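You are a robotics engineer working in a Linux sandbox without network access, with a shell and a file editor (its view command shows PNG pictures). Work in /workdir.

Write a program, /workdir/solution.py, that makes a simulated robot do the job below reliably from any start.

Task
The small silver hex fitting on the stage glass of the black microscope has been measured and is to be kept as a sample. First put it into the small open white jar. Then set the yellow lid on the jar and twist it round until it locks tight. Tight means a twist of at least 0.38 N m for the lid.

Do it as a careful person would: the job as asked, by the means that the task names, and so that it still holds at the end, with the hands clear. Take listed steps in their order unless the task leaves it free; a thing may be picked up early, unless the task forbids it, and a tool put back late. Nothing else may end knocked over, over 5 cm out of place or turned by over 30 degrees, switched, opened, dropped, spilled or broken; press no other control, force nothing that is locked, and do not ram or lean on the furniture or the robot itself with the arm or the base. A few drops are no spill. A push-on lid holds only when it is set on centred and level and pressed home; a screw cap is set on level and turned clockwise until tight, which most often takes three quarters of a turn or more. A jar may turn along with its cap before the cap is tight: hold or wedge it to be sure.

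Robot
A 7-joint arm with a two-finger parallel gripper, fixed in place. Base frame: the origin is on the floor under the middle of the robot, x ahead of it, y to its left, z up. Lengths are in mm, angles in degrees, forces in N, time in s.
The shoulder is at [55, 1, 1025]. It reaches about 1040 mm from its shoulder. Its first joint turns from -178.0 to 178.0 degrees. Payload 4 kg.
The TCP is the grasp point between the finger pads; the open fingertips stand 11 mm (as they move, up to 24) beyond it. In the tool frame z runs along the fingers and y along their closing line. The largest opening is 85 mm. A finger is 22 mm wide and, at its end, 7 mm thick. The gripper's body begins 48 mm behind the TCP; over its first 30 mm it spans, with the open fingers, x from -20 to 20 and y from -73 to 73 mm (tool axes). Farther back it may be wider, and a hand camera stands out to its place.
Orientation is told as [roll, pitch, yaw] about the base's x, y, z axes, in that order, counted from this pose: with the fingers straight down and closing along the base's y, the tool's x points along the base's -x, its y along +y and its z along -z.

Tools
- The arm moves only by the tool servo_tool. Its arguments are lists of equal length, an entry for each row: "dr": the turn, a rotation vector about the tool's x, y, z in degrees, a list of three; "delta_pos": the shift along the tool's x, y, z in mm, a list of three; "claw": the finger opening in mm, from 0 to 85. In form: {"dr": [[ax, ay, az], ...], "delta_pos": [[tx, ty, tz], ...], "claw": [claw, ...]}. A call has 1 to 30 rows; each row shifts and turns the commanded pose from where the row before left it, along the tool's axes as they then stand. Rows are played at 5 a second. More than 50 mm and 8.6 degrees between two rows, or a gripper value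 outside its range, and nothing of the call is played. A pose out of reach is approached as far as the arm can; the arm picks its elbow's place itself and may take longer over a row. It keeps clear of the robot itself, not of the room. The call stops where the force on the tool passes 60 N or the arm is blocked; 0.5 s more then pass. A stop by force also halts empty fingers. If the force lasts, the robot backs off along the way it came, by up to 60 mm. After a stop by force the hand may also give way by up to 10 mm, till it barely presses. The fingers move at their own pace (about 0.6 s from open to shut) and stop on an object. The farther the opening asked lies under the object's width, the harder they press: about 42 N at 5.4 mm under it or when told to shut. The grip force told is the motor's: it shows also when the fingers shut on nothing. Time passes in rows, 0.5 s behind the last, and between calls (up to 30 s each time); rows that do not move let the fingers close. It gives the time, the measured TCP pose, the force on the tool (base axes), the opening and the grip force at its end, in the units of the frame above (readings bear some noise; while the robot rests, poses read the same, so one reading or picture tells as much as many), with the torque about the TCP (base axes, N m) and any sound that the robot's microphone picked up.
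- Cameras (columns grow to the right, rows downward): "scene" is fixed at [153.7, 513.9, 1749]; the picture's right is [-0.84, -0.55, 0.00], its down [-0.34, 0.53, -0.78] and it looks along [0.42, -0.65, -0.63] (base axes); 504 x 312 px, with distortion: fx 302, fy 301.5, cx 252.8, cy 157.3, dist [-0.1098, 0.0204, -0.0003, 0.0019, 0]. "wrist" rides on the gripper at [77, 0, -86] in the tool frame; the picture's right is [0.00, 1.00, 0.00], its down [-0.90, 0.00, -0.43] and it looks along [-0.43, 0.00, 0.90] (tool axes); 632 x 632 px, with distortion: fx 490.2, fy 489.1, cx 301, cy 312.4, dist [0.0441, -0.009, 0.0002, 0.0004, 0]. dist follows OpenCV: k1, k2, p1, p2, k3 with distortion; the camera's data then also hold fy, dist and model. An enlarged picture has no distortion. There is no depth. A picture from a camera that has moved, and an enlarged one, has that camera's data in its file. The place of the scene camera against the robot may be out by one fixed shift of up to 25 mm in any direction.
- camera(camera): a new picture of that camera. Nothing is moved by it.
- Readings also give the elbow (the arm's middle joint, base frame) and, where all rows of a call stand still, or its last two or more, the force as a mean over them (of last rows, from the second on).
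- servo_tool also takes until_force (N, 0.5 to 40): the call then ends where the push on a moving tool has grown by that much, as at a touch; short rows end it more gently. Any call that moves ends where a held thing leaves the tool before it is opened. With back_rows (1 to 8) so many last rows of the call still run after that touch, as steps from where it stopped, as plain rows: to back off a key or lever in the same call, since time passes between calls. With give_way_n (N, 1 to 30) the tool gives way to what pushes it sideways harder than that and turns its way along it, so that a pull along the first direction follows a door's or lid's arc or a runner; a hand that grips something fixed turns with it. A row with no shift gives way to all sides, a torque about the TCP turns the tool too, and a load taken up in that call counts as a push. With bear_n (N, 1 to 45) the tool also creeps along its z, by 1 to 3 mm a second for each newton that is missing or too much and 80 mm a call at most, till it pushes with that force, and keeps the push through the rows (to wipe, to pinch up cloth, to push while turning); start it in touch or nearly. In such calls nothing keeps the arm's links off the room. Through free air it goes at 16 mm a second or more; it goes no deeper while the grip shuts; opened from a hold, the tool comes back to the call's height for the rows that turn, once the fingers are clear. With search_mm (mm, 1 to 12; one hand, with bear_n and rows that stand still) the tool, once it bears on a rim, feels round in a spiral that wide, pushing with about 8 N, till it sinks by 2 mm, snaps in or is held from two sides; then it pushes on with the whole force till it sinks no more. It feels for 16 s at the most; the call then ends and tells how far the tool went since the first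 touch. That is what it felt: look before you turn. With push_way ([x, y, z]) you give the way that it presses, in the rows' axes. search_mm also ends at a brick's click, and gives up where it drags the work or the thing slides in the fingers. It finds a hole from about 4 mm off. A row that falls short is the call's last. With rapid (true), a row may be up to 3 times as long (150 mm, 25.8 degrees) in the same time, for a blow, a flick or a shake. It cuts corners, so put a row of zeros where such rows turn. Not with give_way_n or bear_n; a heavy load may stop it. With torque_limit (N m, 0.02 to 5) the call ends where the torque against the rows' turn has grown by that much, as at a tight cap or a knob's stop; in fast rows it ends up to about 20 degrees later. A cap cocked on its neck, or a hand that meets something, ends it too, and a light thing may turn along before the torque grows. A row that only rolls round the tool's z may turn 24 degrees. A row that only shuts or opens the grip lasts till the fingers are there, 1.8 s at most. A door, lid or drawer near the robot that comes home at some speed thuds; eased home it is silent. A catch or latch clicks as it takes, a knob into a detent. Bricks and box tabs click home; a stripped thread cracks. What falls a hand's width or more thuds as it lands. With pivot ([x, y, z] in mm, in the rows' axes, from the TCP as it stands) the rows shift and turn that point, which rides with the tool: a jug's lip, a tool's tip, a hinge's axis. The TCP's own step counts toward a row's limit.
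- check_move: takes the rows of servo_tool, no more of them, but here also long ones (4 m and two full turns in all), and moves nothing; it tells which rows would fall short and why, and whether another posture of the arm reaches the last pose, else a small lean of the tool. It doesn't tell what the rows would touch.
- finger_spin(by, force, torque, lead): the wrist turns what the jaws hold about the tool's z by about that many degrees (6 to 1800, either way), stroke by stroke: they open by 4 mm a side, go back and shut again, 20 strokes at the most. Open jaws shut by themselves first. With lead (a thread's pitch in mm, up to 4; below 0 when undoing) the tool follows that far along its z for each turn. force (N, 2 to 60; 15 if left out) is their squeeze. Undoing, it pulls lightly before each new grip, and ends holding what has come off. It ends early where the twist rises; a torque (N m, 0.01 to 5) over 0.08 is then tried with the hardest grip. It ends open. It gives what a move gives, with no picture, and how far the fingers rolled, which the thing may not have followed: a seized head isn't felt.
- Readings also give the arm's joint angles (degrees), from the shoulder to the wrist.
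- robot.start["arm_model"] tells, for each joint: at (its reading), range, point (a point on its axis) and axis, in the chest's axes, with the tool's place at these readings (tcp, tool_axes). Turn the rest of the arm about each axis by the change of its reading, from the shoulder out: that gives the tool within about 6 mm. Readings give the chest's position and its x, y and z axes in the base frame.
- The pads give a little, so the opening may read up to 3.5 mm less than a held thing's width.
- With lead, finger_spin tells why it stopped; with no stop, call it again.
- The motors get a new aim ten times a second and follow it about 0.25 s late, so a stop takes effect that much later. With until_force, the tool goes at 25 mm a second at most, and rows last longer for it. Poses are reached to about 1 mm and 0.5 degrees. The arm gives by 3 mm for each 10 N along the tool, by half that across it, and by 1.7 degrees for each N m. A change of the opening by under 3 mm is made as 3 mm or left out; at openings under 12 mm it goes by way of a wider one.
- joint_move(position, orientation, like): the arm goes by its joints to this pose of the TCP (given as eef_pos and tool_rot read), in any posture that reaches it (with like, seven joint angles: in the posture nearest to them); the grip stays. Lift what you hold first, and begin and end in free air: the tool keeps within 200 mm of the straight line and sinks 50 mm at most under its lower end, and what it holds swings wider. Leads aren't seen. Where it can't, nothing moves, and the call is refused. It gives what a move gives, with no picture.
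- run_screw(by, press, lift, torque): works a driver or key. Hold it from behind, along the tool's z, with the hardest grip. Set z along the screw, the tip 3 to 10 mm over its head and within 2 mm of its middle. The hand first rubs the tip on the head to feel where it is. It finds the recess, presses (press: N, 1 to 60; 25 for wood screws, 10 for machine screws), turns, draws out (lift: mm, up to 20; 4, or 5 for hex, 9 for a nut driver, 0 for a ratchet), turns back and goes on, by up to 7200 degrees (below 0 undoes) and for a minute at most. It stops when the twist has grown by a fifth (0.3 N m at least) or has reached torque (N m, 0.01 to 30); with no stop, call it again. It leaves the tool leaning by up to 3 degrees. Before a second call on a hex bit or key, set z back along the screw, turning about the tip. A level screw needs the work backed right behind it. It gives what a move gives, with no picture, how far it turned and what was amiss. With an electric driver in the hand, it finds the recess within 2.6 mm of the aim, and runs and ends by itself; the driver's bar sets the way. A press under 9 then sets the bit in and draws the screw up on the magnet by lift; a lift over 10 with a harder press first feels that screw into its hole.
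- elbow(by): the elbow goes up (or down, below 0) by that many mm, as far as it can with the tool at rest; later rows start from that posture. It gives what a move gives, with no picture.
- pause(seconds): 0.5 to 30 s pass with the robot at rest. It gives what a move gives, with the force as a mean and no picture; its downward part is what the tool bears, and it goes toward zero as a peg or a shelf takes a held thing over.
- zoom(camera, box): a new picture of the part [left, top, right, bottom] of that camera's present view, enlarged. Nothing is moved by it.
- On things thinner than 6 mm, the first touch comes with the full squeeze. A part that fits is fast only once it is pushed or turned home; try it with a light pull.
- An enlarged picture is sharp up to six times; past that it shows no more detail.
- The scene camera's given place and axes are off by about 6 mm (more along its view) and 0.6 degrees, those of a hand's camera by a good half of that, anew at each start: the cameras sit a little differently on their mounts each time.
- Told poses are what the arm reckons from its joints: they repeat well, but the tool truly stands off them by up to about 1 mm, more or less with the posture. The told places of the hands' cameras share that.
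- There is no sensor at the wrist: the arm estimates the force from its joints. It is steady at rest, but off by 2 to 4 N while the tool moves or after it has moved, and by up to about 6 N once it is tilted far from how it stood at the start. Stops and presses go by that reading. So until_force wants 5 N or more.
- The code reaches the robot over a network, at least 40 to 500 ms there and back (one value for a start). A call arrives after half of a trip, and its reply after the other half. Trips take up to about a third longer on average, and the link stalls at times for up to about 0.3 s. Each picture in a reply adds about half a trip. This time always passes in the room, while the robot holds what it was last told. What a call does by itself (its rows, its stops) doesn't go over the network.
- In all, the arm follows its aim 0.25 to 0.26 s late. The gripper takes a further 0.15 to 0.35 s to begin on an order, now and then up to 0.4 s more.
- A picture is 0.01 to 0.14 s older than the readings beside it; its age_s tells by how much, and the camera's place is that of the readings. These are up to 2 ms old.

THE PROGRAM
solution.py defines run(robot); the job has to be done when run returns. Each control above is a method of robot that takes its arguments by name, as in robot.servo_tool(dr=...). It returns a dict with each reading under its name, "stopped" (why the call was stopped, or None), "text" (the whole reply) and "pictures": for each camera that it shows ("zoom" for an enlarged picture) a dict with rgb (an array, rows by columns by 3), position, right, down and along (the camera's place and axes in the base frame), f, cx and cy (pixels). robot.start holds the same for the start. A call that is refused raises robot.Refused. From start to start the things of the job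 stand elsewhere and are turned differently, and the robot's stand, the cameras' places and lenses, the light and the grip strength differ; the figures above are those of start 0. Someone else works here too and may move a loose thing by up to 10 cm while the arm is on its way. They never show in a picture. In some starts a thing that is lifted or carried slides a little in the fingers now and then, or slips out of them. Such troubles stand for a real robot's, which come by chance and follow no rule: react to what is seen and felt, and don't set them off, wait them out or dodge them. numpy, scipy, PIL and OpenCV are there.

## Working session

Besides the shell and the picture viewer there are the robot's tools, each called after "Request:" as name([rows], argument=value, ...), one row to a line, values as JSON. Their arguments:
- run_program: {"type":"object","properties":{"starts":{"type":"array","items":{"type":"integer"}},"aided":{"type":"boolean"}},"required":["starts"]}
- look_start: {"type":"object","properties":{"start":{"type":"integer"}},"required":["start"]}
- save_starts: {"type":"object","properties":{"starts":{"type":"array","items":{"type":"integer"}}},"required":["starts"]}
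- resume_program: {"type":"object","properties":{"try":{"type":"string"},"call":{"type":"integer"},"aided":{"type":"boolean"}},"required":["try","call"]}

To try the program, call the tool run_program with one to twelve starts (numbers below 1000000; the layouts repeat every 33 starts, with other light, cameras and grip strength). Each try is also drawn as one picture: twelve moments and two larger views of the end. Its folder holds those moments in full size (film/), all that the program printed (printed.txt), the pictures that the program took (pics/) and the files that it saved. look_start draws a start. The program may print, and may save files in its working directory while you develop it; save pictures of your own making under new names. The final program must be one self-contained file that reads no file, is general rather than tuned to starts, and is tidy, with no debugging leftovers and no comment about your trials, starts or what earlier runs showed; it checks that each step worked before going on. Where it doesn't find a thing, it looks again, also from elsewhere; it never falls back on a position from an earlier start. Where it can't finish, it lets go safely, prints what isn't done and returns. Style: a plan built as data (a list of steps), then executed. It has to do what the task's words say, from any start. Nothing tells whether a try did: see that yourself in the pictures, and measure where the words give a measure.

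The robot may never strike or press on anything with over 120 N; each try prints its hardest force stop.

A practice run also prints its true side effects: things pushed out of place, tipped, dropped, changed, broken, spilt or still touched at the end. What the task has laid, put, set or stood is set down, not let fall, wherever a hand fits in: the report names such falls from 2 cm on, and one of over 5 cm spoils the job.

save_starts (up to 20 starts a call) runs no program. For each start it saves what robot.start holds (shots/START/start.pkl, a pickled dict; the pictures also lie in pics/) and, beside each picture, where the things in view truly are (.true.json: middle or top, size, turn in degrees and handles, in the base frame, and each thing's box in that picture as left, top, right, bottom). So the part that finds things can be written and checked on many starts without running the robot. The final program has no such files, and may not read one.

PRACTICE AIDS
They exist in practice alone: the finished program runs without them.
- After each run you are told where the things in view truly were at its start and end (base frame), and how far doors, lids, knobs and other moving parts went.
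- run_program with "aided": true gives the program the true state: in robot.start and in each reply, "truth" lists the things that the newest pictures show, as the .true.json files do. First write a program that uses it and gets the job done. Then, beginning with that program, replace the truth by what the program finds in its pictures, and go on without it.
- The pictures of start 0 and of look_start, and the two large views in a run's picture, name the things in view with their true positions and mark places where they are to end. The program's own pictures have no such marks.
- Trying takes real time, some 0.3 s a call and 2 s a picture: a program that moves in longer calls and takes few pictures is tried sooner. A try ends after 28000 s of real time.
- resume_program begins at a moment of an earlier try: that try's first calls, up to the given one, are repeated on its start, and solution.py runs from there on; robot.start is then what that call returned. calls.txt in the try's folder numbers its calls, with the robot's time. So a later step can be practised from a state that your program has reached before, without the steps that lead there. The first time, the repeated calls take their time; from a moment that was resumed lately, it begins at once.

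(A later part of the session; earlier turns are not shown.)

```bash
cd /workdir; cat src/c_view.py
```

```text
class View:
    """A picture and its camera. For the wrist camera, mount is its error in the tool frame: shift and turn."""

    def __init__(self, picture, hand=None, gap=None, mount=np.zeros(6)):
        self.picture, self.hand, self.gap = picture, hand, gap
        self.focal = np.array([picture["f"], picture.get("fy", picture["f"])])
        self.middle = np.array([picture["cx"], picture["cy"]])
        self.lens = np.array(picture.get("dist", np.zeros(5)), float)
        self.remount(mount)
        rgb = picture["rgb"].astype(np.float32)
        self.light = np.log(rgb.mean(2) + 10)
        yellow = np.log((rgb[..., 1] + 10) / (rgb[..., 2] + 10))
        self.yellow = yellow - np.median(yellow)
        self.hidden = np.zeros(self.light.shape, np.float32)
        if hand is not None:
            for part in finger_parts(gap):
                part = np.vstack([part, part + (0, 4 * np.sign(part[0, 1]), 0)])
                outline = cv2.convexHull(self.project(hand.p + part @ hand.R.T).clip(-3000, 3000).astype(np.int32))
                cv2.fillConvexPoly(self.hidden, outline, np.nan)

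    def remount(self, mount):
        self.position = np.array(self.picture["position"], float)
        self.axes = np.column_stack([self.picture[name] for name in ("right", "down", "along")])
        if self.hand is not None:
            self.position = self.position + self.hand.R @ mount[:3]
            self.axes = turned(self.hand.R @ mount[3:]) @ self.axes

    def project(self, points):
        ray = (points - self.position) @ self.axes
        x, y = np.moveaxis(np.clip(ray[..., :2] / np.maximum(ray[..., 2:], 1e-3), -9, 9), -1, 0)
        k1, k2, p1, p2, _ = self.lens
        r2 = np.minimum(x * x + y * y, 1.6)
        gain = 1 + k1 * r2 + k2 * r2 * r2
        bent = np.stack([x * gain + 2 * p1 * x * y + p2 * (r2 + 2 * x * x),
                         y * gain + 2 * p2 * x * y + p1 * (r2 + 2 * y * y)], -1)
        return self.middle + self.focal * bent

    def on_level(self, pixels, z):
        """Where the rays of these pixels meet the level z."""
        flat = ((np.asarray(pixels, float) - self.middle) / self.focal).reshape(-1, 1, 2)
        flat = cv2.undistortPoints(flat, np.eye(3), self.lens)[:, 0]
        rays = np.column_stack([flat, np.ones(len(flat))]) @ self.axes.T
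        return self.position + rays * (z - self.position[2]) / rays[:, 2:]

    def edges(self):
        """For each pixel a complex number: its size tells how sharp an edge is there, half its angle the way across."""
        down, right = np.gradient(gaussian_filter(self.light, 0.7))
        change = (right + 1j * down) ** 2
        return gaussian_filter(change, 0.6) / (gaussian_filter(abs(change), 0.6) + 0.015 ** 2)

    def detail(self, finest, coarsest):
        """How much the light varies between these two sizes in pixels."""
        return abs(gaussian_filter(self.light, finest) - gaussian_filter(self.light, coarsest))

    def sample(self, image, points):
        """The image's values at these points of the room; NaN where they are out of sight."""
        u, v = np.moveaxis(self.project(points), -1, 0)
        return map_coordinates(image + self.hidden, [v, u], order=1, cval=np.nan)


def average(values, least=0.5):
    """The mean along the last axis of what is in sight; NaN where too little of it is."""
    seen = np.isfinite(values)
    mean = np.where(seen, values, 0).sum(-1) / np.maximum(seen.sum(-1), 1)
    return np.where(seen.mean(-1) >= least, mean, np.nan)


def search(score, centre, spans, steps, refinements=0):
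    """The best place on a grid, then on ever finer ones round it, and its score."""
    steps = np.array(steps, float)
    for _ in range(refinements + 1):
        places = grid(centre, spans, steps).reshape(-1, len(steps))
        scores = np.concatenate([score(places[k:k + 4000]) for k in range(0, len(places), 4000)])
        scores = np.nan_to_num(scores, nan=-9.0)
        centre, spans, steps = places[scores.argmax()], steps, steps / 3
    return centre, float(scores.max())


def peaks(places, scores, count, spacing):
    """So many of the best places, apart from each other; those without a score above 0 are left out."""
    scores = np.nan_to_num(scores)
    for _ in range(count):
        if np.any(scores > 0):
            place = places[scores.argmax()]
            scores = scores * (np.linalg.norm(places - place, axis=1) > spacing)
            yield place


def placed(shape, places):
    """Copies of a shape's points at places (x, y) or (x, y, yaw)."""
    yaw = np.radians(places[:, 2:3]) if places.shape[1] > 2 else np.zeros((len(places), 1))
    c, s, (x, y, z) = np.cos(yaw), np.sin(yaw), shape.T
    return np.stack([places[:, :1] + c * x - s * y, places[:, 1:2] + s * x + c * y, z + 0 * c], -1)


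def square(half, z, count):
    along = np.linspace(-0.85, 0.85, count) * GLASS_HALF
    return np.array([p for a in along for side in (-half, half) for p in ((a, side, z), (side, a, z))])


def find_glass(view, shoulder):
    """The microscope's frame, from the light square of glass on the black stage; or None."""
    pane = at_level(grid((0, 0), (55, 55), (27.5, 27.5)), GLASS_Z)
    wings = at_level(grid((0, 0), (100, 195), (20, 15)), GLASS_Z)
    wings = wings[abs(wings[:, 1]) > 125]

    def light(shape, places):
        return view.sample(view.light, placed(shape, places))

    def contrast(places):
        glass, black = light(pane, places), light(square(97, GLASS_Z, 6), places)
        spread = sum(average(abs(part - average(part)[:, None])) for part in (glass, black))
        return average(glass, 0.7) - average(black, 0.7) - 1.5 * spread

    def edges(width):
        inside, outside = square(GLASS_HALF - width, GLASS_Z, 12), square(GLASS_HALF + width, GLASS_Z, 12)
        return lambda places: average(np.clip(light(inside, places) - light(outside, places), -0.6, 0.6), 0.8)

    place, score = search(contrast, (*shoulder[:2], 0), (1000, 1000, 30), (20, 20, 30))
    place, _ = search(edges(8), place, (28, 28, 45), (4, 4, 3))
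    place, sharpness = search(edges(2.5), place, (8, 8, 4), (1.6, 1.6, 1), 2)
    view.debug = (score, sharpness)
    if score < 0.25 or sharpness < 0.33:
        return None
    ahead = bearing(at(place, 0) - shoulder)
    ways = np.array([(*place[:2], ahead + wrap(place[2] + turn - ahead, 180)) for turn in (0, 90)])
    tone = np.nanmedian(light(square(97, GLASS_Z, 6), ways))
    unlike_stage = np.nan_to_num(average(np.minimum(abs(light(wings, ways) - tone), 0.7), 0.2), nan=0.3)
    view.debug += tuple(unlike_stage)
    way = ways[np.argmin(unlike_stage + 0.004 * abs(ways[:, 2] - ahead))]
    return Site(way[:2], way[2])


def find_jar(view, near, reach):
    """The middle of the open jar's rim, from the white rim, the dark mouth and the orange band; or None."""
    facing = bearing(view.position - near)
    front = circle(1.0, 24)[np.cos(np.radians(np.arange(24) * 15 - facing)) > 0.2]

    def ring(image, radius, places, count=24):
        return view.sample(image, placed(circle(radius, count) + UP * RIM_Z, places))

    def looks(places):
        mouth = average(ring(view.light, 19.5, places)) - average(ring(view.light, 11, places, 8))
        band = average(view.sample(view.yellow, placed(front * 22.5 + UP * (RIM_Z - 14), places)))
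        band = band - average(ring(view.yellow, 16, places, 8))
        return np.minimum(mouth, 2.5 * band)

    def rim(places):
        top = ring(view.light, 19.5, places, 60)
        return average(np.clip(2 * top - ring(view.light, 17.3, places, 60) - ring(view.light, 21.7, places, 60),
                               -0.8, 0.8), 0.3)

    places = grid(near[:2], (reach, reach), (2.5, 2.5)).reshape(-1, 2)
    fits = [search(rim, place, (5, 5), (0.8, 0.8), 2) for place in peaks(places, looks(places), 5, 10)]
    place, sharpness = max(fits, key=lambda fit: fit[1], default=(None, 0))
    view.debug = (sharpness,)
    return at(place, RIM_Z) if sharpness > 0.5 else None


def lid_outline(view, middles, axis, width):
    """How sharply yellow ends at the outline of a lid with this axis, for each of these middles."""
    across = unit(np.cross(axis, view.axes[:, 0]))
    out = circle(1.0, 48) @ np.array([across, np.cross(axis, across), axis])
    facing = out @ (view.position - middles.mean(0)) > LID_R
    bottom, top = LID_R * out - LID_H / 2 * axis, (LID_R - 1) * out + LID_H / 2 * axis
    edge = middles[:, None] + np.where(facing[:, None], bottom, top)
    inside, outside = (view.sample(view.yellow, edge + out * d) for d in (-width, width))
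    return average(np.clip(inside - outside, -0.7, 0.7), 0.35)


def find_lid(view, near, reach, top):
    """The middle of the lid, lying level with its top at this height; or None."""
    def disc(places):
        inside = view.sample(view.yellow, placed(np.vstack([circle(17, 8), circle(7, 3)]) + UP * top, places))
        return average(np.minimum(inside, 0.8), 0.7)

    def outline(width):
        return lambda places: lid_outline(view, at_level(places, top - LID_H / 2), UP, width)

    place, yellow = search(disc, near[:2], (reach, reach), (5, 5))
    place, _ = search(outline(4), place, (20, 20), (2, 2))
    place, sharpness = search(outline(1.2), place, (4, 4), (0.8, 0.8), 2)
    view.debug = (yellow, sharpness)
    return at(place, top - LID_H / 2) if yellow > 0.5 and sharpness > 0.3 else None


def fitting_edges(sight):
    """Points on the edges of an upright fitting that are seen from this direction, and the ways along the edges."""
    corners, side = circle(HEX_R, 6), unit(np.cross(UP, sight) + 1e-6) * STUB_R
    lines = [(corners[k - 1] + z * UP, corners[k] + z * UP) for k in range(6) for z in (0, HEX_H)]
    lines += [(corner, corner + HEX_H * UP) for corner in corners]
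    lines += [(s * side + z * UP, s * side + (z + 9) * UP) for s in (-1, 1) for z in (HEX_H, HEX_H + 9)]
    points = [a + (b - a) * t for a, b in lines for t in (0.2, 0.4, 0.6, 0.8)]
    along = [b - a for a, b in lines for _ in range(4)]
    for radius, z, count in ((STUB_R - 0.3, FITTING_H, 24), (BORE_R, FITTING_H, 12), (STUB_R, HEX_H, 20)):
        points += list(circle(radius, count) + z * UP)
        along += list(np.cross(UP, circle(1, count)))
    ray = np.array(points)[:, None] + np.arange(1, 36)[:, None] * sight
    flats = (ray @ (circle(1, 12)[1::2]).T).max(-1)
    radius, z = np.hypot(ray[..., 0], ray[..., 1]), ray[..., 2]
    solid = (z > 0.2) & ((flats < 12.7) & (z < HEX_H - 0.2) | (radius < STUB_R - 0.5) & (z < FITTING_H - 0.2))
    return np.array(points)[~solid.any(1)], np.array(along)[~solid.any(1)]


def fitting_faces(sight):
    """Points on the flat faces of an upright fitting that are turned toward this direction."""
    faces = [(UP, circle(7.3, 12) + FITTING_H * UP), (-UP, np.vstack([circle(9, 12), circle(4, 6)]))]
    faces += [(out, [13 * out + aside * np.cross(UP, out) + z * UP for aside in (-3, 0, 3) for z in (4, 7)])
              for out in circle(1, 12)[1::2]]
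    return np.vstack([points for out, points in faces if out @ sight > 0.35])


def fit_fitting(view, tilt, heading, near, reach, step, refinements=0):
    """The best score and pose of a fitting that rests so near this place: the picture has edges along its edges,
    and none on its faces."""
    axes, z = turned(UP * heading) @ turned((0, tilt, 0)) @ turned(UP * 30), near[2] + RESTS[tilt]
    middle = at(near, z)
    sight = unit(view.position - middle) @ axes
    (points, along), faces = fitting_edges(sight), fitting_faces(sight)
    points, faces = ((part - UP * FITTING_H / 2) @ axes.T for part in (points, faces))
    runs = view.project(middle + points + 0.1 * along @ axes.T) - view.project(middle + points)
    expected = -np.exp(2j * np.arctan2(runs[:, 1], runs[:, 0]))

    def likeness(places):
        on_edges, on_faces = (view.sample(view.edges, at_level(places, z)[:, None] + part) for part in (points, faces))
        return np.nan_to_num((on_edges / expected).real).mean(1) - 0.3 * np.nan_to_num(abs(on_faces), nan=0.5).mean(1)

    place, score = search(likeness, near[:2], (reach, reach), (step, step), refinements)
    return score, Pose(at(place, z), axes)


def match_fitting(view, near, reach):
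    """The best score and pose of the fitting's middle, as it stands or lies on the level of near."""
    ways = [(tilt, heading) for tilt in RESTS for heading in range(0, 360 if tilt % 180 else 60, 20)]
    rough = [(*fit_fitting(view, *way, near, reach, 2.0), *way) for way in ways]
    return max((fit_fitting(view, tilt, heading + turn, at(pose.p, near[2]), 2.4, 0.8, 1)
                for _, pose, tilt, heading in sorted(rough, key=lambda fit: -fit[0])[:3] for turn in (-8, -4, 0, 4, 8)),
               key=lambda fit: fit[0])


def find_fitting(view, near, reach):
    """The fitting's pose in a near view, or None."""
    score, pose = match_fitting(view, near, reach)
    view.debug = (score, angle(pose.R[2, 2]))
    return pose if score > 0.31 else None


def pick_out_fitting(view, places):
    """The fitting's pose at one of these many places, trying those with the finest detail first; or None."""
    promise = view.sample(gaussian_filter(view.detail(0.8, 1.6), 6), places + UP * FITTING_H / 2)
    colour, best = np.ptp(np.log(view.picture["rgb"] + 10.0), axis=2), (0.33, None)
    for place in peaks(places, promise, 14, 16):
        score, pose = match_fitting(view, place, 14)
        if score > best[0] and average(view.sample(colour, pose.p + circle(8) @ view.axes.T)) < 0.28:
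            best = score, pose
        if best[0] > 0.43:
            break
    view.debug = (best[0],)
    return best[1]


def find_held_lid(view, expected):
    """The pose of the lid's middle between the fingers, where it may have slid or swung; or None."""
    plane, fits = view.hand.R[:, [0, 2]].T, []
    for swing in range(-24, 25, 2):
        axes = turned(view.hand.R[:, 1] * swing) @ expected.R

        def outline(width):
            return lambda shifts: lid_outline(view, expected.p + shifts @ plane, axes[:, 2], width)

        shift, _ = search(outline(1.5), (0, 0), (12, 12), (1, 1))
        shift, score = search(outline(0.6), shift, (2, 2), (0.4, 0.4))
        fits.append((score - 0.01 * abs(swing) - 0.01 * np.linalg.norm(shift),
                     Pose(expected.p + shift @ plane, axes)))
    score, pose = max(fits, key=lambda fit: fit[0])
    view.debug = (score,)
    return pose if score > 0.2 else None


def jar_shows(view, rim):
    """Whether the jar's orange band shows where it would be with its rim there."""
    front = np.array([toward(bearing(view.position - rim) + a) for a in range(-40, 41, 5)])
    band = max(average(view.sample(view.yellow, rim + front * 22.5 - UP * drop), 0.2) for drop in range(10, 19))
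    view.debug = (band,)
    return band > 0.3


def jar_is_filled(view, rim):
    """Whether something shows through the jar's mouth, against its plain floor."""
    floor = at_level(grid(rim[:2], (20, 20), (1, 1)), COUNTER_Z + 4)
    mouth = floor + (view.position - floor) * (RIM_Z - floor[0, 2]) / (view.position[2] - floor[0, 2])
    seen = (np.hypot(*(floor - rim)[:, :2].T) < 19) & (np.hypot(*(mouth - rim)[:, :2].T) < MOUTH_R - 4)
    edges = np.nanpercentile(view.sample(view.detail(1.5, 4), floor[seen]), 95)
    view.debug = (edges,)
    return bool(edges > 0.07)


def fingertip_pixels(views):
    """The tips of the open fingers, which show alike in all views: their places in the tool frame, and pixels."""
    view, light = views[0], np.mean([view.light for view in views], axis=0)
    hand, half = view.hand, view.gap / 2 - 0.3
    edges = np.array([((9.5, half + y, 10), (1, 0, 1)) for y in (1, 1.5, 2, 3.5, 5)]
                     + [((x, half, 11), (0, -1, 0)) for x in range(-6, 7, 3)]
                     + [((-10.7, half, z), (0, -1, 0)) for z in range(-14, 3, 4)]
                     + [((10.7, half + 1.6, z), (0, 1, 0)) for z in range(-14, 3, 4)])
    points, to_light = np.moveaxis(np.vstack([edges, edges * (1, -1, 1)]), 1, 0)

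    def pixels(points, errors):
        """Each row of errors is a shift of the fingers and their turn about the tool's z."""
        skew = np.radians(errors[:, None, 3:]) * np.cross(UP, points)
        return view.project(hand.p + (points + errors[:, None, :3] + skew) @ hand.R.T)

    def contrast(width):
        def score(errors):
            bright, dark = (map_coordinates(light, pixels(points + d * to_light, errors).T[::-1], order=1)
                            for d in (width, -width))
            return np.clip(bright - dark, -0.9, 0.9).mean(0)
        return score

    error, _ = search(contrast(0.9), np.zeros(4), (14, 14, 18, 0), (1, 1, 1, 1))
    error, _ = search(contrast(0.3), error, (2, 1.2, 2.4, 2), (0.4, 0.3, 0.4, 0.4), 2)
    tips = np.array([(0, -half, 10), (0, half, 10)])
    view.debug = (*error, _)
    return tips, pixels(tips, error[None])[0]


def mount_error(views, centre):
    """The wrist camera's error on its mount, from the fingertips and from how the counter's grain shifts
    between the views; or None."""
    spots = grid(centre[:2], (200, 200), (1, 1))
    ground = at_level(spots, COUNTER_Z).reshape(*spots.shape[:2], 3)
    maps = [view.sample(view.light - gaussian_filter(view.light, 12), ground) for view in views]
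    pairs = []
    for (i, first), (j, second) in itertools.combinations(enumerate(maps), 2):
        ours, theirs = [], []
        for r, c in itertools.product(range(32, 370, 24), repeat=2):
            patch, field = first[r - 16:r + 17, c - 16:c + 17], second[r - 30:r + 31, c - 30:c + 31]
            if np.isnan(patch).any() or np.isnan(field).any():
                continue
            match = cv2.matchTemplate(field, patch, cv2.TM_CCOEFF_NORMED)
            a, b = np.unravel_index(match.argmax(), match.shape)
            if match[a, b] > 0.7 and 0 < a < 28 and 0 < b < 28:
                shift = [(lo - hi) / (2 * (lo + hi - 2 * peak)) for lo, peak, hi in
                         (match[a - 1:a + 2, b], match[a, b - 1:b + 2])]
                ours.append(ground[r, c])
                theirs.append(ground[r, c] + (a - 14 + shift[0], b - 14 + shift[1], 0))
        if len(ours) >= 8:
            pairs.append((views[i], views[i].project(np.array(ours)), views[j], views[j].project(np.array(theirs))))

    def misfit(errors):
        """The errors are those of the mount and, last, of the counter's height as the arm reckons it."""
        for view in views:
            view.remount(errors[:6])
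        z = COUNTER_Z + errors[6]
        gaps = np.concatenate([(a.on_level(u, z) - b.on_level(v, z))[:, :2].ravel() for a, u, b, v in pairs])
        fingers = 5 * np.mean([view.project(view.hand.p + tips @ view.hand.R.T) - pixels for view in views], 0).ravel()
        return np.concatenate([np.tanh(gaps / 3) * 3 * np.sqrt(1600 / len(gaps)), fingers,
                               errors * (0.5, 0.5, 0.5, 4, 4, 4, 2)])

    if len(pairs) < 3:
        return None
    tips, pixels = fingertip_pixels(views)
    fit = least_squares(misfit, np.zeros(7), x_scale=(1, 1, 1, 0.2, 0.2, 0.2, 1))
    views[0].debug = (len(pairs), len(fit.fun), np.median(abs(fit.fun)), *fit.fun[-11:-7] / 5, fit.x[6])
    return fit.x[:6] if np.median(abs(misfit(fit.x))) < 1.0 else None
```

```bash
cd /workdir; head -c 29000 src/d_job.py
```

```text
def hand_at(point, heading, tilt, beyond=14.0):
    """The pose that has this point between the fingers, so far beyond the TCP."""
    R = tool(heading, tilt)
    return Pose(point - beyond * R[:, 2], R)


def drawn_back(pose, back, up=0.0):
    return shifted(pose, UP * up - toward(heading_of(pose.R)) * back)


def withdrawn(pose, back, up=0.0):
    return shifted(pose, UP * up - pose.R[:, 2] * back)


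def lowest(pose, opening):
    """The height of the hand's lowest point."""
    return (pose.p + hand_points(opening) @ pose.R.T)[:, 2].min()


def is_lying(fitting):
    return abs(fitting.R[2, 2]) < 0.7


class Rover:
    """Gets the hand about the microscope, and looks."""

    def __init__(self, robot):
        self.robot, self.arm = robot, Arm(robot)
        self.kinematics = self.arm.kinematics
        self.site = self.jar = self.held = None
        self.mount, self.searches = np.zeros(6), Counter()

    def look(self):
        self.arm.rest()
        return View(self.robot.camera(camera="wrist")["pictures"]["wrist"], self.arm.pose, self.arm.gap, self.mount)

    def azimuth(self, point):
        return bearing(point - self.kinematics.shoulder)

    def gaps(self, poses, opening, floor, things=(), postures=None):
        """The rows of gaps round the hand at these poses, and one for the arm."""
        postures = map(self.kinematics.posture, poses) if postures is None else postures
        arm = self.site.distance(np.array([self.kinematics.links(joints) for joints in postures])).min(1) - ARM_R
        return np.vstack([self.site.clearance(poses, opening, floor, things), arm])

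    def merit(self, poses, opening, floor=0.0, things=()):
        """Up to 1 where these poses are easy for the arm and leave room round it; below 0 where they fail."""
        ease = min(map(self.kinematics.ease, poses))
        return ease if ease < 0 else min(ease, (self.gaps(poses, opening, floor, things).min() - 3) / 17)

    def best(self, plans, opening, floor=0.0, things=()):
        """The best of these plans, each a cost and a list of poses."""
        rated = [(self.merit(poses, opening, floor, things), cost, poses) for cost, poses in plans]
        rated = [(merit - cost, poses) for merit, cost, poses in rated if merit > 0]
        if not rated:
            raise Setback("there is no room for the hand")
        return max(rated, key=lambda plan: plan[0])[1]

    def vantage(self, target, distance, aside, tilt):
        """A pose that aims the camera at the target, from about this side and tilt."""
        plans = []
        for turn, lean in itertools.product(range(-60, 61, 15), range(-20, 41, 10)):
            R = tool(self.azimuth(target) + aside + turn, tilt + lean)
            pose = Pose(target - R @ (CAMERA + distance * CAMERA_AIM), R)
            plans.append((0.004 * abs(turn) + 0.012 * abs(lean), [pose]))
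        return self.best(plans, 85, CLUTTER_Z + 15)[0]

    def hub(self, azimuth, tilt):
        """A pose near the robot and high up, clear of the mast, and of the microscope wherever that stands."""
        wrist, R = at(self.kinematics.shoulder + toward(max(azimuth, -10)) * 100, 1450), tool(azimuth, tilt)
        return Pose(wrist + self.kinematics.hand_length * R[:, 2], R)

    def is_clear(self, poses, postures):
        """Whether the arm has room on this way; near its ends, about as much as there will do."""
        jar = [] if self.jar is None else [self.jar + UP * 15 * bool(self.held)]
        gaps = self.gaps(poses, round(self.arm.gap), CLUTTER_Z, jar, postures)
        gone = np.linspace(0, np.linalg.norm(poses[-1].p - poses[0].p), len(poses))
        enough = np.minimum(gaps[:, :1] + 0.08 * gone, gaps[:, -1:] + 0.08 * gone[::-1])
        return np.all(gaps > np.minimum(25, enough - 3))

    def can_swing(self, start, end):
        """Whether turning the joints evenly takes the hand on a clear and fairly straight way."""
        postures = np.linspace(start, end, 25)
        path = [self.kinematics.pose(joints) for joints in postures]
        points = np.array([pose.p for pose in path])
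        line = np.linspace(points[0], points[-1], 50)
        stray = np.linalg.norm(points[:, None] - line, axis=-1).min(1).max()
        return stray < 150 and points[:, 2].min() > line[:, 2].min() - 30 and self.is_clear(path, postures)

    def can_move(self, start, end):
        """Whether the straight way between two poses is clear, and easy for the arm."""
        path = [start] + between(start, end, 20, 7)
        postures = np.array([self.kinematics.posture(pose) for pose in path])
        return (min(map(self.kinematics.ease, path[1:])) > 0 and abs(np.diff(postures[:, 3:], axis=0)).max() < 25
                and self.is_clear(path, postures))

    def waypoints(self, goal, tilts, places):
        """The present pose, poses in free air with these tilts at these places, and the goal."""
        ends = self.arm.pose, goal
        poses = [withdrawn(end, back, up) for end in ends for back, up in ((0, 70), (0, 200), (70, 0), (140, 50))]
        for place in itertools.starmap(self.site.point, itertools.product(*places)):
            poses += [Pose(place, tool(self.azimuth(place) + turn, tilt))
                      for tilt in tilts for turn in (-90, -45, 0, 60)]
        return [ends[0], *(pose for pose in poses if self.merit([pose], 85, CLUTTER_Z) > 0.15), goal]

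    def route(self, poses, passable):
        """The cheapest way by some of these poses from the first to the last; a load is kept from the counter's edge."""
        joints = np.array([self.arm.joints] + [self.kinematics.posture(pose) for pose in poses[1:]])
        points = np.array([pose.p for pose in poses])
        costs = 40 + abs(joints[:, None] - joints).max(-1) + 0.3 * np.linalg.norm(points[:, None] - points, axis=-1)
        if self.held:
            costs += 3 * np.maximum(0, COUNTER_EDGE + 150 - self.site.local(points)[:, 0])
        chain = cheapest_chain(costs, lambda a, b: passable(poses[a], poses[b], joints[a], joints[b]))
        if chain is None:
            raise Setback("there is no clear way for the arm")
        return [poses[k] for k in chain]

    def go(self, goal):
        """Bring the hand round the microscope to a pose in free air: by the joints, or straight if it is loaded."""
        if self.held:
            poses = self.waypoints(goal, (tilt_of(goal.R), 25), ((-220, -110, -30), (-40, 140, 310), (1070, 1205)))
            self.arm.move(*self.route(poses, lambda start, end, *_: self.can_move(start, end)))
        else:
            poses = self.waypoints(goal, (10, 50), ((-340, -170, 0), (-40, 160, 340), (1070, 1240)))
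            for pose in self.route(poses, lambda _, __, start, end: self.can_swing(start, end)):
                self.arm.swing(pose)

    def seek(self, name, find, targets):
        """Look for a thing round one target after the other, and then round each from other sides."""
        if not self.held:
            self.arm.grip(85)
        self.searches[name] += 1
        as_held = tilt_of(self.arm.pose.R)
        for aside, target in itertools.product(np.roll((35, -80, -25), self.searches[name]), targets):
            tilt = as_held if self.held else 65 if target[2] >= GLASS_Z else 15
            try:
                self.go(self.vantage(target, 270, aside, tilt))
            except Setback:
                if self.held:
                    raise
                continue
            found = find(self.look(), target, 220)
            if found is not None:
                return found
        raise Setback(f"the {name} is not to be seen")


def find_loose_lid(view, near, reach):
    return find_lid(view, near, reach, COUNTER_Z + LID_H)


def find_capped_jar(view, near, reach):
    lid = find_lid(view, near, reach, CAPPED_Z)
    return None if lid is None else at(lid, RIM_Z)


class Job(Rover):
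    """The steps of the job, and what is known of the things: None for one that has to be looked for."""

    def __init__(self, robot):
        super().__init__(robot)
        self.lid = self.fitting = self.home = None
        self.last_seen = {}
        self.calibrated = self.carried = self.filled = self.capped = self.threaded = False
        self.firm_twists = 0

    @property
    def tight(self):
        return self.threaded and self.firm_twists >= 2

    # The workplace

    def find_microscope(self):
        self.arm.move(Pose(at(self.arm.pose.p, max(self.arm.pose.p[2], 1200)), self.arm.pose.R))
        shoulder = self.kinematics.shoulder
        for azimuth in (-15, -55, 25, 65, -95, -35, 5, 45):
            self.arm.swing(self.hub(azimuth, 65))
            first = find_glass(self.look(), shoulder)
            if not first:
                continue
            dip = np.degrees(np.arctan2(1410 - GLASS_Z, apart(first.origin, shoulder) - 330))
            self.arm.swing(self.hub(self.azimuth(first.origin), np.clip(108 - dip, 50, 75)))
            second = find_glass(self.look(), shoulder)
            if second and apart(first.origin, second.origin) < 60:
                self.site = second
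                return
        raise Setback("the microscope is not to be seen")

    def survey_counter(self):
        """Calibrate the wrist camera on the counter's grain, and note the jar and the lid if they show."""
        centre, views = self.site.point(*COUNTER_SPOTS[0], COUNTER_Z), []
        for distance, aside, tilt in ((390, 0, 50), (300, -60, 35), (260, 0, 0), (300, 60, 15), (300, -110, 10)):
            with contextlib.suppress(Setback):
                self.go(self.vantage(centre, distance, aside, tilt))
                views.append(self.look())
        mount = mount_error(views, centre)
        if mount is None:
            raise Setback("the views of the counter do not agree")
        self.mount, self.calibrated = mount, True
        for view in reversed(views):
            self.lid = find_loose_lid(view, centre, 280) if self.lid is None else self.lid
            self.jar = find_jar(view, centre, 280) if self.jar is None else self.jar

    def lose(self, name, place):
        """Note that a thing has to be looked for, first round this place."""
        self.last_seen[name] = self.site.below(place)
        setattr(self, name, None)

    def places_to_look(self, name, spots):
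        first = [self.last_seen[name]] if name in self.last_seen else []
        return first + [self.site.point(x, y, COUNTER_Z) for x, y in spots]

    def others(self, name):
        """Where the other loose things are."""
        things = {"jar": self.jar, "lid": None if self.capped else self.lid,
                  "fitting": None if self.filled or self.fitting is None else self.fitting.p}
        return [place for other, place in things.items() if other != name and place is not None]

    # Holding things

    def grasp_plan(self, point, heading, tilt, beyond=15.0, width=20):
        """The poses for taking a low thing at this point: looking from just behind, lifting, and holding."""
        grasp = hand_at(point, heading, tilt, beyond)
        grasp = shifted(grasp, UP * max(0, self.site.below(point)[2] + 1.5 - lowest(grasp, width)))
        return [withdrawn(grasp, 55), shifted(grasp, UP * 5), grasp]

    def take(self, name, thing, narrowest, widest):
        """Shut the fingers on a thing with this pose; they push it to the middle between them."""
        opening = self.arm.claw
        self.arm.grip(0)
        if not narrowest < self.arm.gap < widest:
            self.arm.grip(opening)
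            self.lose(name, thing.p)
            raise Setback(f"the fingers did not shut on the {name}")
        across = self.arm.pose.R[:, 1]
        centred = shifted(thing, across * (across @ (self.arm.pose.p - thing.p)))
        self.held = Hold(name, self.arm.gap, self.arm.pose, centred)

    def hold(self, thing):
        self.held = self.held._replace(hand=self.arm.pose, thing=thing)

    def holds(self, name):
        return self.held is not None and self.held.name == name

    @property
    def thing(self):
        """The pose of what the hand holds."""
        return moved_with(self.arm.pose, self.held.hand, self.held.thing)

    def check_hold(self):
        if self.arm.gap < self.held.gap - 6:
            raise Setback(f"the {self.held.name} has slipped from the fingers")

    def release(self):
        self.arm.unload()
        self.arm.grip(min(85, self.held.gap + 15))
        self.held = None

    def put_aside(self):
        """Set what the hand holds down on a bare part of the counter, turned so that it can be taken again."""
        name, thing, arm = self.held.name, self.thing, self.arm
        spots = [self.site.point(x, y, COUNTER_Z + 30) for x in range(-170, -40, 30) for y in range(290, 440, 35)]
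        spot = max(spots, key=lambda spot: min([130] + [apart(spot, other) for other in self.others(name)])
                   - 0.05 * apart(spot, thing.p))
        plans = []
        for turn in range(-180, 180, 20):
            down, laid = (spun(shifted(pose, spot - thing.p), spot, turn) for pose in (arm.pose, thing))
            again = next(self.fitting_plans(laid))[1] if is_lying(laid) else []
            plans.append((0.002 * abs(turn), [shifted(down, UP * 70), down, *again]))
        above, down, *_ = self.best(plans, 62, things=self.others(name))
        self.go(above)
        arm.move(down)
        self.let_go()

    def let_go(self):
        """Lower what the hand holds until it rests, open the fingers and draw them clear."""
        self.arm.feel(-UP * (self.thing.p[2] - self.site.below(self.thing.p)[2]))
        self.lose(self.held.name, self.thing.p)
        self.release()
        self.back_off()

    def back_off(self):
        arm = self.arm
        if self.site and self.gaps([arm.pose], round(arm.gap), CLUTTER_Z).min() < 15:
            away = shifted(arm.pose, UP * 30) if self.held else withdrawn(arm.pose, 50, 10)
            arm.play(between(arm.pose, away, 10, 7), until_force=15)

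    def recover(self):
        """After a setback: ease the hand, note what it has lost, and get it clear."""
        self.arm.unload()
        self.arm.play([self.arm.pose] * 5)
        if self.held and self.arm.gap < self.held.gap - 6:
            if self.jar is not None:
                self.lose("jar", self.jar)
            self.lose(self.held.name, self.thing.p)
            self.held = None
        if self.holds("jar"):
            self.let_go()
        self.back_off()

    def give_up(self):
        """Leave nothing in the hand."""
        if self.held:
            with contextlib.suppress(Setback, self.robot.Refused):
                self.put_aside()
        if self.held:
            self.let_go()

    # The jar

    def jar_in(self, view, near, reach):
        """The jar's place in a view, or None; notes whether the lid is on it."""
        for capped in (self.capped, not self.capped) if self.filled and not self.held else (self.capped,):
            found = (find_capped_jar if capped else find_jar)(view, near, reach)
            if found is not None:
                if self.capped and not capped:
                    self.lose("lid", found)
                self.capped, self.threaded = capped, self.threaded and capped
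                return found
        return None

    def locate_jar(self):
        self.jar = self.seek("jar", self.jar_in, self.places_to_look("jar", COUNTER_SPOTS))

    def spot_jar(self, view):
        """Update the jar's place from a near view; it is a setback if it is not about where it was. Its home is
        where it was first seen so, or where someone else has put it since."""
        found = self.jar_in(view, self.jar, 20)
        if found is None or apart(found, self.jar) > 15:
            self.lose("jar", self.jar)
            raise Setback("the jar is not where it was")
        self.jar = found
        if self.home is None or not self.carried and apart(found, self.home) > 45:
            x, y, _ = self.site.local(found)
            self.home = self.site.point(max(x, COUNTER_EDGE + 42), max(y, BESIDE_BASE), RIM_Z)

    def jar_hold(self, place, heading, tilt):
        """The poses for taking the jar by its top at this place, or leaving it there: above, behind, at it, lifted."""
        pose = hand_at(at(place, JAR_GRIP_Z), heading, tilt)
        return [withdrawn(pose, 60, 50), withdrawn(pose, 60), pose, shifted(pose, UP * LIFT)]

    def room_to_hold(self, place):
        """The merit of the best steep hold on a jar at this place."""
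        return max(self.merit(self.jar_hold(place, heading, JAR_TILTS[0]), 60) for heading in range(0, 360, 15))

    def room_to_turn(self, place):
        """The merit of turning the hand round and round above a jar at this place."""
        poses = [Pose(at(place, z), tool(self.azimuth(place) + turn))
                 for turn in range(0, 360, 30) for z in (982, 1030)]
        return min(self.merit(poses[:2], 62), (self.site.clearance(poses, 62).min() - 3) / 17)

    def jar_way(self, place, tilt):
        """Holds on the jar all along a low way to this place, round the base and the cases; or None."""
        start, end = self.site.local(self.jar), self.site.local(place)
        corners = [(start[0], min(start[1], LANE_Y)), (end[0], min(end[1], LANE_Y))]
        if min(start[1], end[1]) < BEFORE_BASE:
            corners[1:1] = [(LANE_X, y) for _, y in corners]
        corners = [self.jar, *(self.site.point(x, y, RIM_Z) for x, y in corners), place]
        spots = [self.jar] + [spot for a, b in zip(corners, corners[1:])
                              for spot in np.linspace(a, b, int(np.ceil(apart(a, b) / 25)) + 1)[1:]] + [place]
        headings = np.arange(-180, 180, 6)
        holds = [[self.jar_hold(spot, self.site.yaw + heading, tilt) for heading in headings] for spot in spots]
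        merits = np.array([[self.merit(hold if k in (0, len(spots) - 1) else hold[-1:], 60) for hold in row]
                           for k, row in enumerate(holds)])
        turns = abs(wrap(headings[:, None] - headings))
        picks = cheapest_picks(np.where(merits > 0, (1 - merits) ** 2 + 0.0002 * abs(headings), np.inf),
                               np.where(turns <= 18, 0.004 * turns, np.inf))
        return picks and [row[pick] for row, pick in zip(holds, picks)]

    def carry_jar(self, places, tilts):
        """Take the jar and carry it until it hangs above the first of these places that it can be brought to."""
        way = next(filter(None, itertools.starmap(self.jar_way, itertools.product(places, tilts))), None)
        if way is None:
            raise Setback("there is no clear way for the jar")
        (above, behind, grasp, _), planned = way[0], self.jar
        self.arm.grip(60)
        self.go(above)
        self.spot_jar(self.look())
        self.arm.move(behind, until_force=10)
        self.spot_jar(self.look())
        self.arm.settle(shifted(grasp, self.jar - planned), until_force=10)
        self.take("jar", Pose(at(self.jar, JAR_GRIP_Z), np.eye(3)), 38, 50)
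        self.carried = True
        self.arm.move(shifted(self.arm.pose, UP * LIFT))
        self.arm.move(*(hold[-1] for hold in way[1:]))

    def lower_jar(self):
        touched = self.arm.feel(-UP * (LIFT + 10))
        self.check_hold()
        if not touched:
            raise Setback("the jar did not come to stand")

    def set_jar_down(self):
        self.lower_jar()
        self.jar = at(self.thing.p, RIM_Z)
        self.release()
        self.arm.move(withdrawn(self.arm.pose, 60))
        self.spot_jar(self.look())
        self.arm.move(shifted(self.arm.pose, UP * 50))

    def move_jar(self, places):
        self.carry_jar(places, JAR_TILTS)
        self.set_jar_down()

    def has_room(self):
        if self.threaded:
            return self.tight or self.site.local(self.jar)[1] < BEFORE_BASE or self.room_to_hold(self.jar) > 0.2
        back_from_edge = self.filled or self.site.local(self.jar)[0] > COUNTER_EDGE + 55
        return self.holds("jar") or back_from_edge and self.room_to_turn(self.jar) > 0.2

    def make_room(self):
        """Stand the jar where the hand can turn above it, well back from the counter's edge."""
        if self.held:
            self.put_aside()
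            return
        places = [self.site.point(x, y, RIM_Z) for x in range(-190, -60, 25) for y in range(260, 420, 25)]
        others = [other for other in self.others("jar") if other[2] < CLUTTER_Z]

        def worth(place):
            free = min([200] + [apart(point, other) for point in np.linspace(self.jar, place, 12) for other in others])
            return min(self.room_to_turn(place), (free - 55) / 60) - 0.001 * apart(place, self.jar)

        self.move_jar(sorted(places, key=worth, reverse=True)[:12:3])

    def mouth_plans(self, back, up):
        """Plans to bring what the hand holds to the jar's mouth, having seen that from so far behind and above."""
        for turn in range(-180, 180, 10):
            mouth = spun(standing(self.arm.pose, self.thing, self.jar), self.jar, turn)
            sight = drawn_back(mouth, back, up)
            overhang = max(0, COUNTER_EDGE + 70 - self.site.local(sight.p)[0])
            yield 0.003 * abs(turn) + 0.01 * overhang, [sight, shifted(mouth, UP * 30), mouth]

    def look_down_on_jar(self):
        """A picture of the jar from right above."""
        plans = []
        for turn in range(-150, 151, 15):
            pose = Pose(at(self.jar, CAP_GRIP_Z), tool(self.azimuth(self.jar) + turn))
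            plans.append((0.002 * abs(turn), [drawn_back(pose, 45, 47), shifted(pose, UP * 27), pose]))
        self.arm.grip(62)
        self.go(self.best(plans, 62)[0])
        view = self.look()
        self.spot_jar(view)
        return view

    # The fitting

    def fitting_in(self, view, near, reach):
        """The fitting's pose in a view of the stage or the counter, or None."""
        if near[2] >= GLASS_Z:
            site = find_glass(view, self.kinematics.shoulder)
            if site and apart(site.origin, self.site.origin) < 30 and abs(wrap(site.yaw - self.site.yaw)) < 10:
                self.site = site
        places = self.site.open_places(near, reach, view.position)
        for other in self.others("fitting"):
            places = places[np.linalg.norm(places + UP * 40 - other, axis=1) > 42]
        return pick_out_fitting(view, places)

    def locate_fitting(self):
        places = self.places_to_look("fitting", LANDING_SPOTS)
        gone = "fitting" in self.last_seen
        self.filled = gone and jar_is_filled(self.look_down_on_jar(), self.jar)
        if not self.filled:
            places.insert(int(gone), at(self.site.origin, GLASS_Z))
            self.fitting = self.seek("fitting", self.fitting_in, places)

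    def fitting_plans(self, fitting):
        """Plans to take the fitting by one end, so that the other can be lowered into the jar."""
        if is_lying(fitting):
            axis = fitting.R[:, 2]
            for tilt in (-30, -35, -25, -40, -45):
                yield 0.01 * abs(tilt + 30), self.grasp_plan(fitting.p + axis * FITTING_GRIP, bearing(axis), tilt)
            return
        for aside, tilt in itertools.product(range(-130, 91, 10), range(45, 76, 5)):
            cost = 0.002 * abs(aside + 50) + 0.2 * (aside > 0) + 0.01 * abs(tilt - 62)
            yield cost, self.grasp_plan(fitting.p + UP * FITTING_GRIP, self.azimuth(fitting.p) + aside, tilt)

    def shifting_plans(self, fitting):
        """Plans to take the fitting anyhow by its middle."""
        for turn, tilt, beyond in itertools.product(range(0, 360, 15), range(0, 76, 15), (14, 21)):
            cost = 0.01 * abs(wrap(turn, 90)) + 0.003 * abs(tilt - 30) + 0.02 * beyond
            yield cost, self.grasp_plan(fitting.p, bearing(fitting.R[:, 2] + fitting.R[:, 0] / 99) + turn, tilt, beyond)

    def grasp_fitting(self, plans, opening):
        behind, _, grasp = self.best(plans(self.fitting), opening, things=self.others("fitting"))
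        self.arm.grip(opening)
        self.go(behind)
        seen = find_fitting(self.look(), self.site.below(self.fitting.p), 10)
        if seen is None or seen.R[:, 2] @ self.fitting.R[:, 2] < 0.9:
            self.lose("fitting", self.fitting.p)
            self.fitting = seen
            raise Setback("the fitting is not as it was")
        grasp = min((poses[-1] for _, poses in plans(seen)),
                    key=lambda pose: np.linalg.norm(pose.p - grasp.p) + np.linalg.norm(turn_between(pose.R, grasp.R)))
        self.arm.move(withdrawn(grasp, 30), until_force=8)
        self.arm.settle(grasp, until_force=8)
        self.take("fitting", seen, 17, 36)
        self.arm.move(shifted(self.arm.pose, UP * 5))
        self.arm.move(withdrawn(self.arm.pose, 50))

    def can_take_fitting(self):
        return any(self.merit(poses, 38, things=self.others("fitting")) > 0.05
                   for _, poses in self.fitting_plans(self.fitting))

    def shift_fitting(self):
        self.grasp_fitting(self.shifting_plans, 50)
        self.put_aside()

    def take_fitting(self):
        self.grasp_fitting(self.fitting_plans, 38)

    def bottle_fitting(self):
        """Lower the fitting into the mouth as far as the fingers can follow, and let it go."""
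        arm = self.arm
        self.go(self.best(self.mouth_plans(90, 40), 22)[0])
        self.spot_jar(self.look())
        for beyond in (1, 4, -2):
            aim = self.jar + toward(heading_of(arm.pose.R)) * beyond + UP * (FITTING_H / 2 + 16)
            arm.settle(standing(arm.pose, self.thing, aim))
            if not jar_shows(self.look(), self.jar):
                raise Setback("the jar is not under the fitting")
            met_rim = arm.feel(UP * (RIM_Z + 2 - lowest(arm.pose, 20)))
            self.check_hold()
            if not met_rim:
                break
        else:
            arm.move(shifted(arm.pose, UP * 30))
            self.put_aside()
            raise Setback("the fitting does not go through the jar's mouth")
        self.lose("fitting", self.thing.p)
        arm.grip(self.held.gap + 12)
        self.held = None
        arm.move(shifted(arm.pose, UP * 70), step=10)
        self.filled = jar_is_filled(self.look_down_on_jar(), self.jar)

    # The lid

    def locate_lid(self):
        self.lid = self.seek("lid", find_loose_lid, self.places_to_look("lid", COUNTER_SPOTS))

    def lid_plans(self):
        """Plans to take the lid: with the fingers straight down, or else leaning."""
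        for turn, tilt in itertools.product(range(-180, 180, 15), (0, 20, 40)):
            cost = 0.002 * abs(turn) + 0.02 * tilt
            _, lift, grasp = self.grasp_plan(self.lid, self.azimuth(self.lid) + turn, tilt, width=47)
            yield cost, [drawn_back(withdrawn(grasp, 75), 25), withdrawn(grasp, 35), lift, grasp]

    def take_lid(self):
        sight, behind, _, grasp = self.best(self.lid_plans(), 62, things=self.others("lid"))
        self.arm.grip(62)
        self.go(sight)
        seen = find_loose_lid(self.look(), self.lid, 20)
        if seen is None or apart(seen, self.lid) > 15:
            self.lose("lid", self.lid)
            raise Setback("the lid is not where it was")
        self.arm.move(shifted(behind, seen - self.lid))
        self.arm.settle(shifted(grasp, seen - self.lid), until_force=8)
        self.take("lid", Pose(seen, np.eye(3)), 43, 50)
        self.arm.move(withdrawn(self.arm.pose, 60, 5))

    def jar_comes_along(self):
        """Whether the lid in the hand is on the jar's neck: lifted and shifted, it then comes to stand as high."""
        arm = self.arm
        arm.move(shifted(arm.pose, UP * LIFT), drawn_back(arm.pose, 50, LIFT), until_force=10)
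        if not arm.feel(-UP * (LIFT + 6)):
            return False
        self.jar, self.carried = at(self.thing.p, RIM_Z), True
        return True

    def set_lid_on(self):
        arm = self.arm
        self.go(self.best(self.mouth_plans(45, 43), 48)[0])
        view = self.look()
        self.check_hold()
        self.hold(find_held_lid(view, self.thing) or self.thing)
        self.spot_jar(view)
        arm.settle(standing(arm.pose, self.thing, self.jar + UP * (LID_H / 2 + 10)))
        touched = arm.feel(-UP * 27)
        if touched and self.thing.p[2] > RIM_Z + 2:
            arm.play([arm.pose] * 3, bear_n=10, search_mm=3)
        self.check_hold()
        if not touched or self.thing.p[2] > RIM_Z + 2 and not self.jar_comes_along():
            raise Setback("the lid does not go over the jar's neck")
        self.capped, self.held = True, self.held._replace(name="jar")
        if tilt_of(arm.pose.R) > 5:
            self.release()
            arm.move(withdrawn(arm.pose, 60))

    def roll(self, degrees, **options):
        """Turn the tool clockwise about its own axis."""
        start, rows = self.arm.pose, int(abs(degrees) / 15) + 1
        return self.arm.play([Pose(start.p, start.R @ turned(UP * degrees * k / rows)) for k in range(1, rows + 1)],
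                             **options)

    def run_lid_down(self):
        """Turn th
```

```bash
cd /workdir; tail -c +28900 src/d_job.py
```

```text
, rows + 1)],
                             **options)

    def run_lid_down(self):
        """Turn the lid, stroke by stroke, until the jar turns along with it."""
        arm, total = self.arm, 0
        if not self.held:
            self.look_down_on_jar()
            if not self.capped:
                raise Setback("the lid is not on the jar")
            arm.move(Pose(at(self.jar, 1005), arm.pose.R))
        while total < THREAD:
            if not self.held:
                self.roll(-np.clip(THREAD - total - 150 - arm.joints[6], 0, 160 - arm.joints[6]))
                arm.settle(Pose(at(self.jar, CAP_GRIP_Z), tool(heading_of(arm.pose.R))), until_force=8)
                self.take("jar", Pose(self.jar, np.eye(3)), 43, 50)
            stroke = min(arm.joints[6] + 160, THREAD - total)
            self.roll(stroke, bear_n=THREAD_PUSH)
            total += stroke
            self.jar = at(arm.pose.p, RIM_Z)
            self.release()
        self.threaded, self.firm_twists = True, 0
        arm.move(shifted(arm.pose, UP * 70))

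    def is_wedged(self):
        x, y, _ = self.site.local(self.jar)
        return abs(x - (BASE_FRONT - JAR_R)) < 7 and -20 < y - WEDGE_Y < 12

    def wedge_jar(self):
        """Stand the jar against the front of the microscope's base."""
        self.carry_jar([self.site.point(BASE_FRONT - JAR_R - 12, WEDGE_Y, RIM_Z)], JAR_TILTS)
        self.lower_jar()
        self.arm.move(shifted(self.arm.pose, UP * 4))
        if not self.arm.feel(self.site.axes[:, 0] * 24):
            raise Setback("the jar does not meet the base")
        self.set_jar_down()

    def edge_plans(self):
        """Plans to set the tips of the shut fingers on the lid's edge, where a push toward the base turns it."""
        heading = self.site.yaw - EDGE_SIDE
        edge = at(self.jar, CAPPED_Z) - toward(heading) * LID_R
        for roll in range(0, 61, 10):
            R = tool(heading, EDGE_SLOPE) @ turned(UP * roll)
            middle = Pose(edge - R[:, 2] * FINGERTIP, R)
            first, last = (shifted(middle, toward(heading + 90) * way) for way in (-5, EDGE_STROKE - 5))
            yield 0.01 * abs(roll - 40), [withdrawn(first, 60), last, first]

    def touch_edge(self):
        """Bring the shut fingers down on the lid's edge, and again farther in or out if the height of the touch
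        shows that it is off the middle of their sloping tips; tells the force on the hand before the touch."""
        arm, touch = self.arm, self.best(self.edge_plans(), 0)[-1]
        arm.grip(0)
        for _ in range(4):
            arm.settle(shifted(touch, UP * 7), until_force=8)
            arm.rest()
            tare = arm.force
            arm.feel(-UP * 19)
            too_low = touch.p[2] - 1 - arm.pose.p[2]
            if abs(too_low) < 2:
                return tare
            touch = shifted(touch, toward(self.site.yaw - EDGE_SIDE) * 0.6 * too_low)
        raise Setback("the fingers did not meet the lid's edge")

    def twist(self, tare):
        """Press the jar by its lid's edge into the corner between the counter and the base, ever harder and off
        centre, so that the lid turns; tells the twist that it bore in two readings."""
        arm, start, force, twists = self.arm, self.arm.pose.p, np.zeros(3), [0.0, 0.0]
        goal, ahead = self.site.axes @ unit(EDGE_FORCE), toward(self.site.yaw + 90 - EDGE_SIDE)
        full = np.linalg.norm(EDGE_FORCE) - max(0, tare @ goal)
        while len(twists) < 14 and twists[-2] < TIGHT * 1.35 and (arm.pose.p - start) @ ahead < EDGE_STROKE:
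            step = GIVE * (force - goal * min(full, np.linalg.norm(force) * 0.7 + 22))
            if arm.pose.p[2] < start[2] - 4 or arm.play(between(arm.pose, shifted(arm.pose, step), 4, 7)):
                raise Setback("the fingers do not stay on the lid's edge")
            force = arm.force - tare
            twists = sorted(twists + [-force @ ahead * LID_R / 1000])
            self.probe(*(force @ self.site.axes), np.linalg.norm(arm.force), -force @ ahead * LID_R / 10, (arm.pose.p - start) @ ahead)
        return twists[-2]

    def probe(self, *values):
        pass

    def tighten_lid(self):
        arm = self.arm
        arm.grip(60)
        self.go(self.best(self.edge_plans(), 0)[0])
        self.spot_jar(self.look())
        if not self.is_wedged():
            raise Setback("the jar no longer stands against the base")
        twist = self.twist(self.touch_edge())
        print(f"The lid bore a twist of {twist:.2f} N m.")
        self.threaded = twist > TIGHT / 2
        self.firm_twists += twist > TIGHT * 1.1
        arm.unload()
        arm.move(withdrawn(arm.pose, 60))
        arm.grip(60)
        self.spot_jar(self.look())

    def is_home(self):
        return apart(self.jar, self.home) < 25

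    def put_jar_back(self):
        """Stand the jar where it stood, by two holds if that is under the stage."""
        if self.site.local(self.jar)[1] < BEFORE_BASE:
            steps = [self.home + self.site.axes[:, 1] * out for out in range(0, 101, 10)]
            self.move_jar([place for place in steps if self.room_to_hold(place) > 0.4] or steps[-1:])
        if not self.is_home():
            self.move_jar([self.home])


Step = namedtuple("Step", "name action done")

PLAN = [
    Step("find the microscope", Job.find_microscope, lambda job: job.site is not None),
    Step("survey the counter", Job.survey_counter, lambda job: job.calibrated),
    Step("find the jar", Job.locate_jar, lambda job: job.jar is not None),
    Step("find the lid", Job.locate_lid, lambda job: job.capped or job.lid is not None),
    Step("make room round the jar", Job.make_room, Job.has_room),
    Step("find the fitting", Job.locate_fitting, lambda job: job.filled or job.fitting is not None),
    Step("shift the fitting to where it can be taken", Job.shift_fitting,
         lambda job: job.filled or job.holds("fitting") or job.can_take_fitting()),
    Step("take the fitting", Job.take_fitting, lambda job: job.filled or job.holds("fitting")),
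    Step("put the fitting into the jar", Job.bottle_fitting, lambda job: job.filled),
    Step("take the lid", Job.take_lid, lambda job: job.capped or job.holds("lid")),
    Step("set the lid on the jar", Job.set_lid_on, lambda job: job.capped),
    Step("run the lid down its thread", Job.run_lid_down, lambda job: job.threaded),
    Step("wedge the jar", Job.wedge_jar, lambda job: job.tight or job.is_wedged()),
    Step("twist the lid tight", Job.tighten_lid, lambda job: job.tight),
    Step("put the jar back", Job.put_jar_back, Job.is_home),
]


def run(robot):
    """Always take the first step whose result does not hold, so that what comes undone is done again."""
    job, attempts = Job(robot), Counter()
    while step := next((step for step in PLAN if not step.done(job)), None):
        attempts[step] += 1
        if attempts[step] > ATTEMPTS:
            job.give_up()
            print("Not done: " + "; ".join(left.name for left in PLAN[PLAN.index(step):]) + ".")
            return
        try:
            step.action(job)
        except (Setback, robot.Refused) as setback:
            print(f"{step.name}: {setback}")
            job.recover()
    print("The fitting is in the jar and the lid is tight.")
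```

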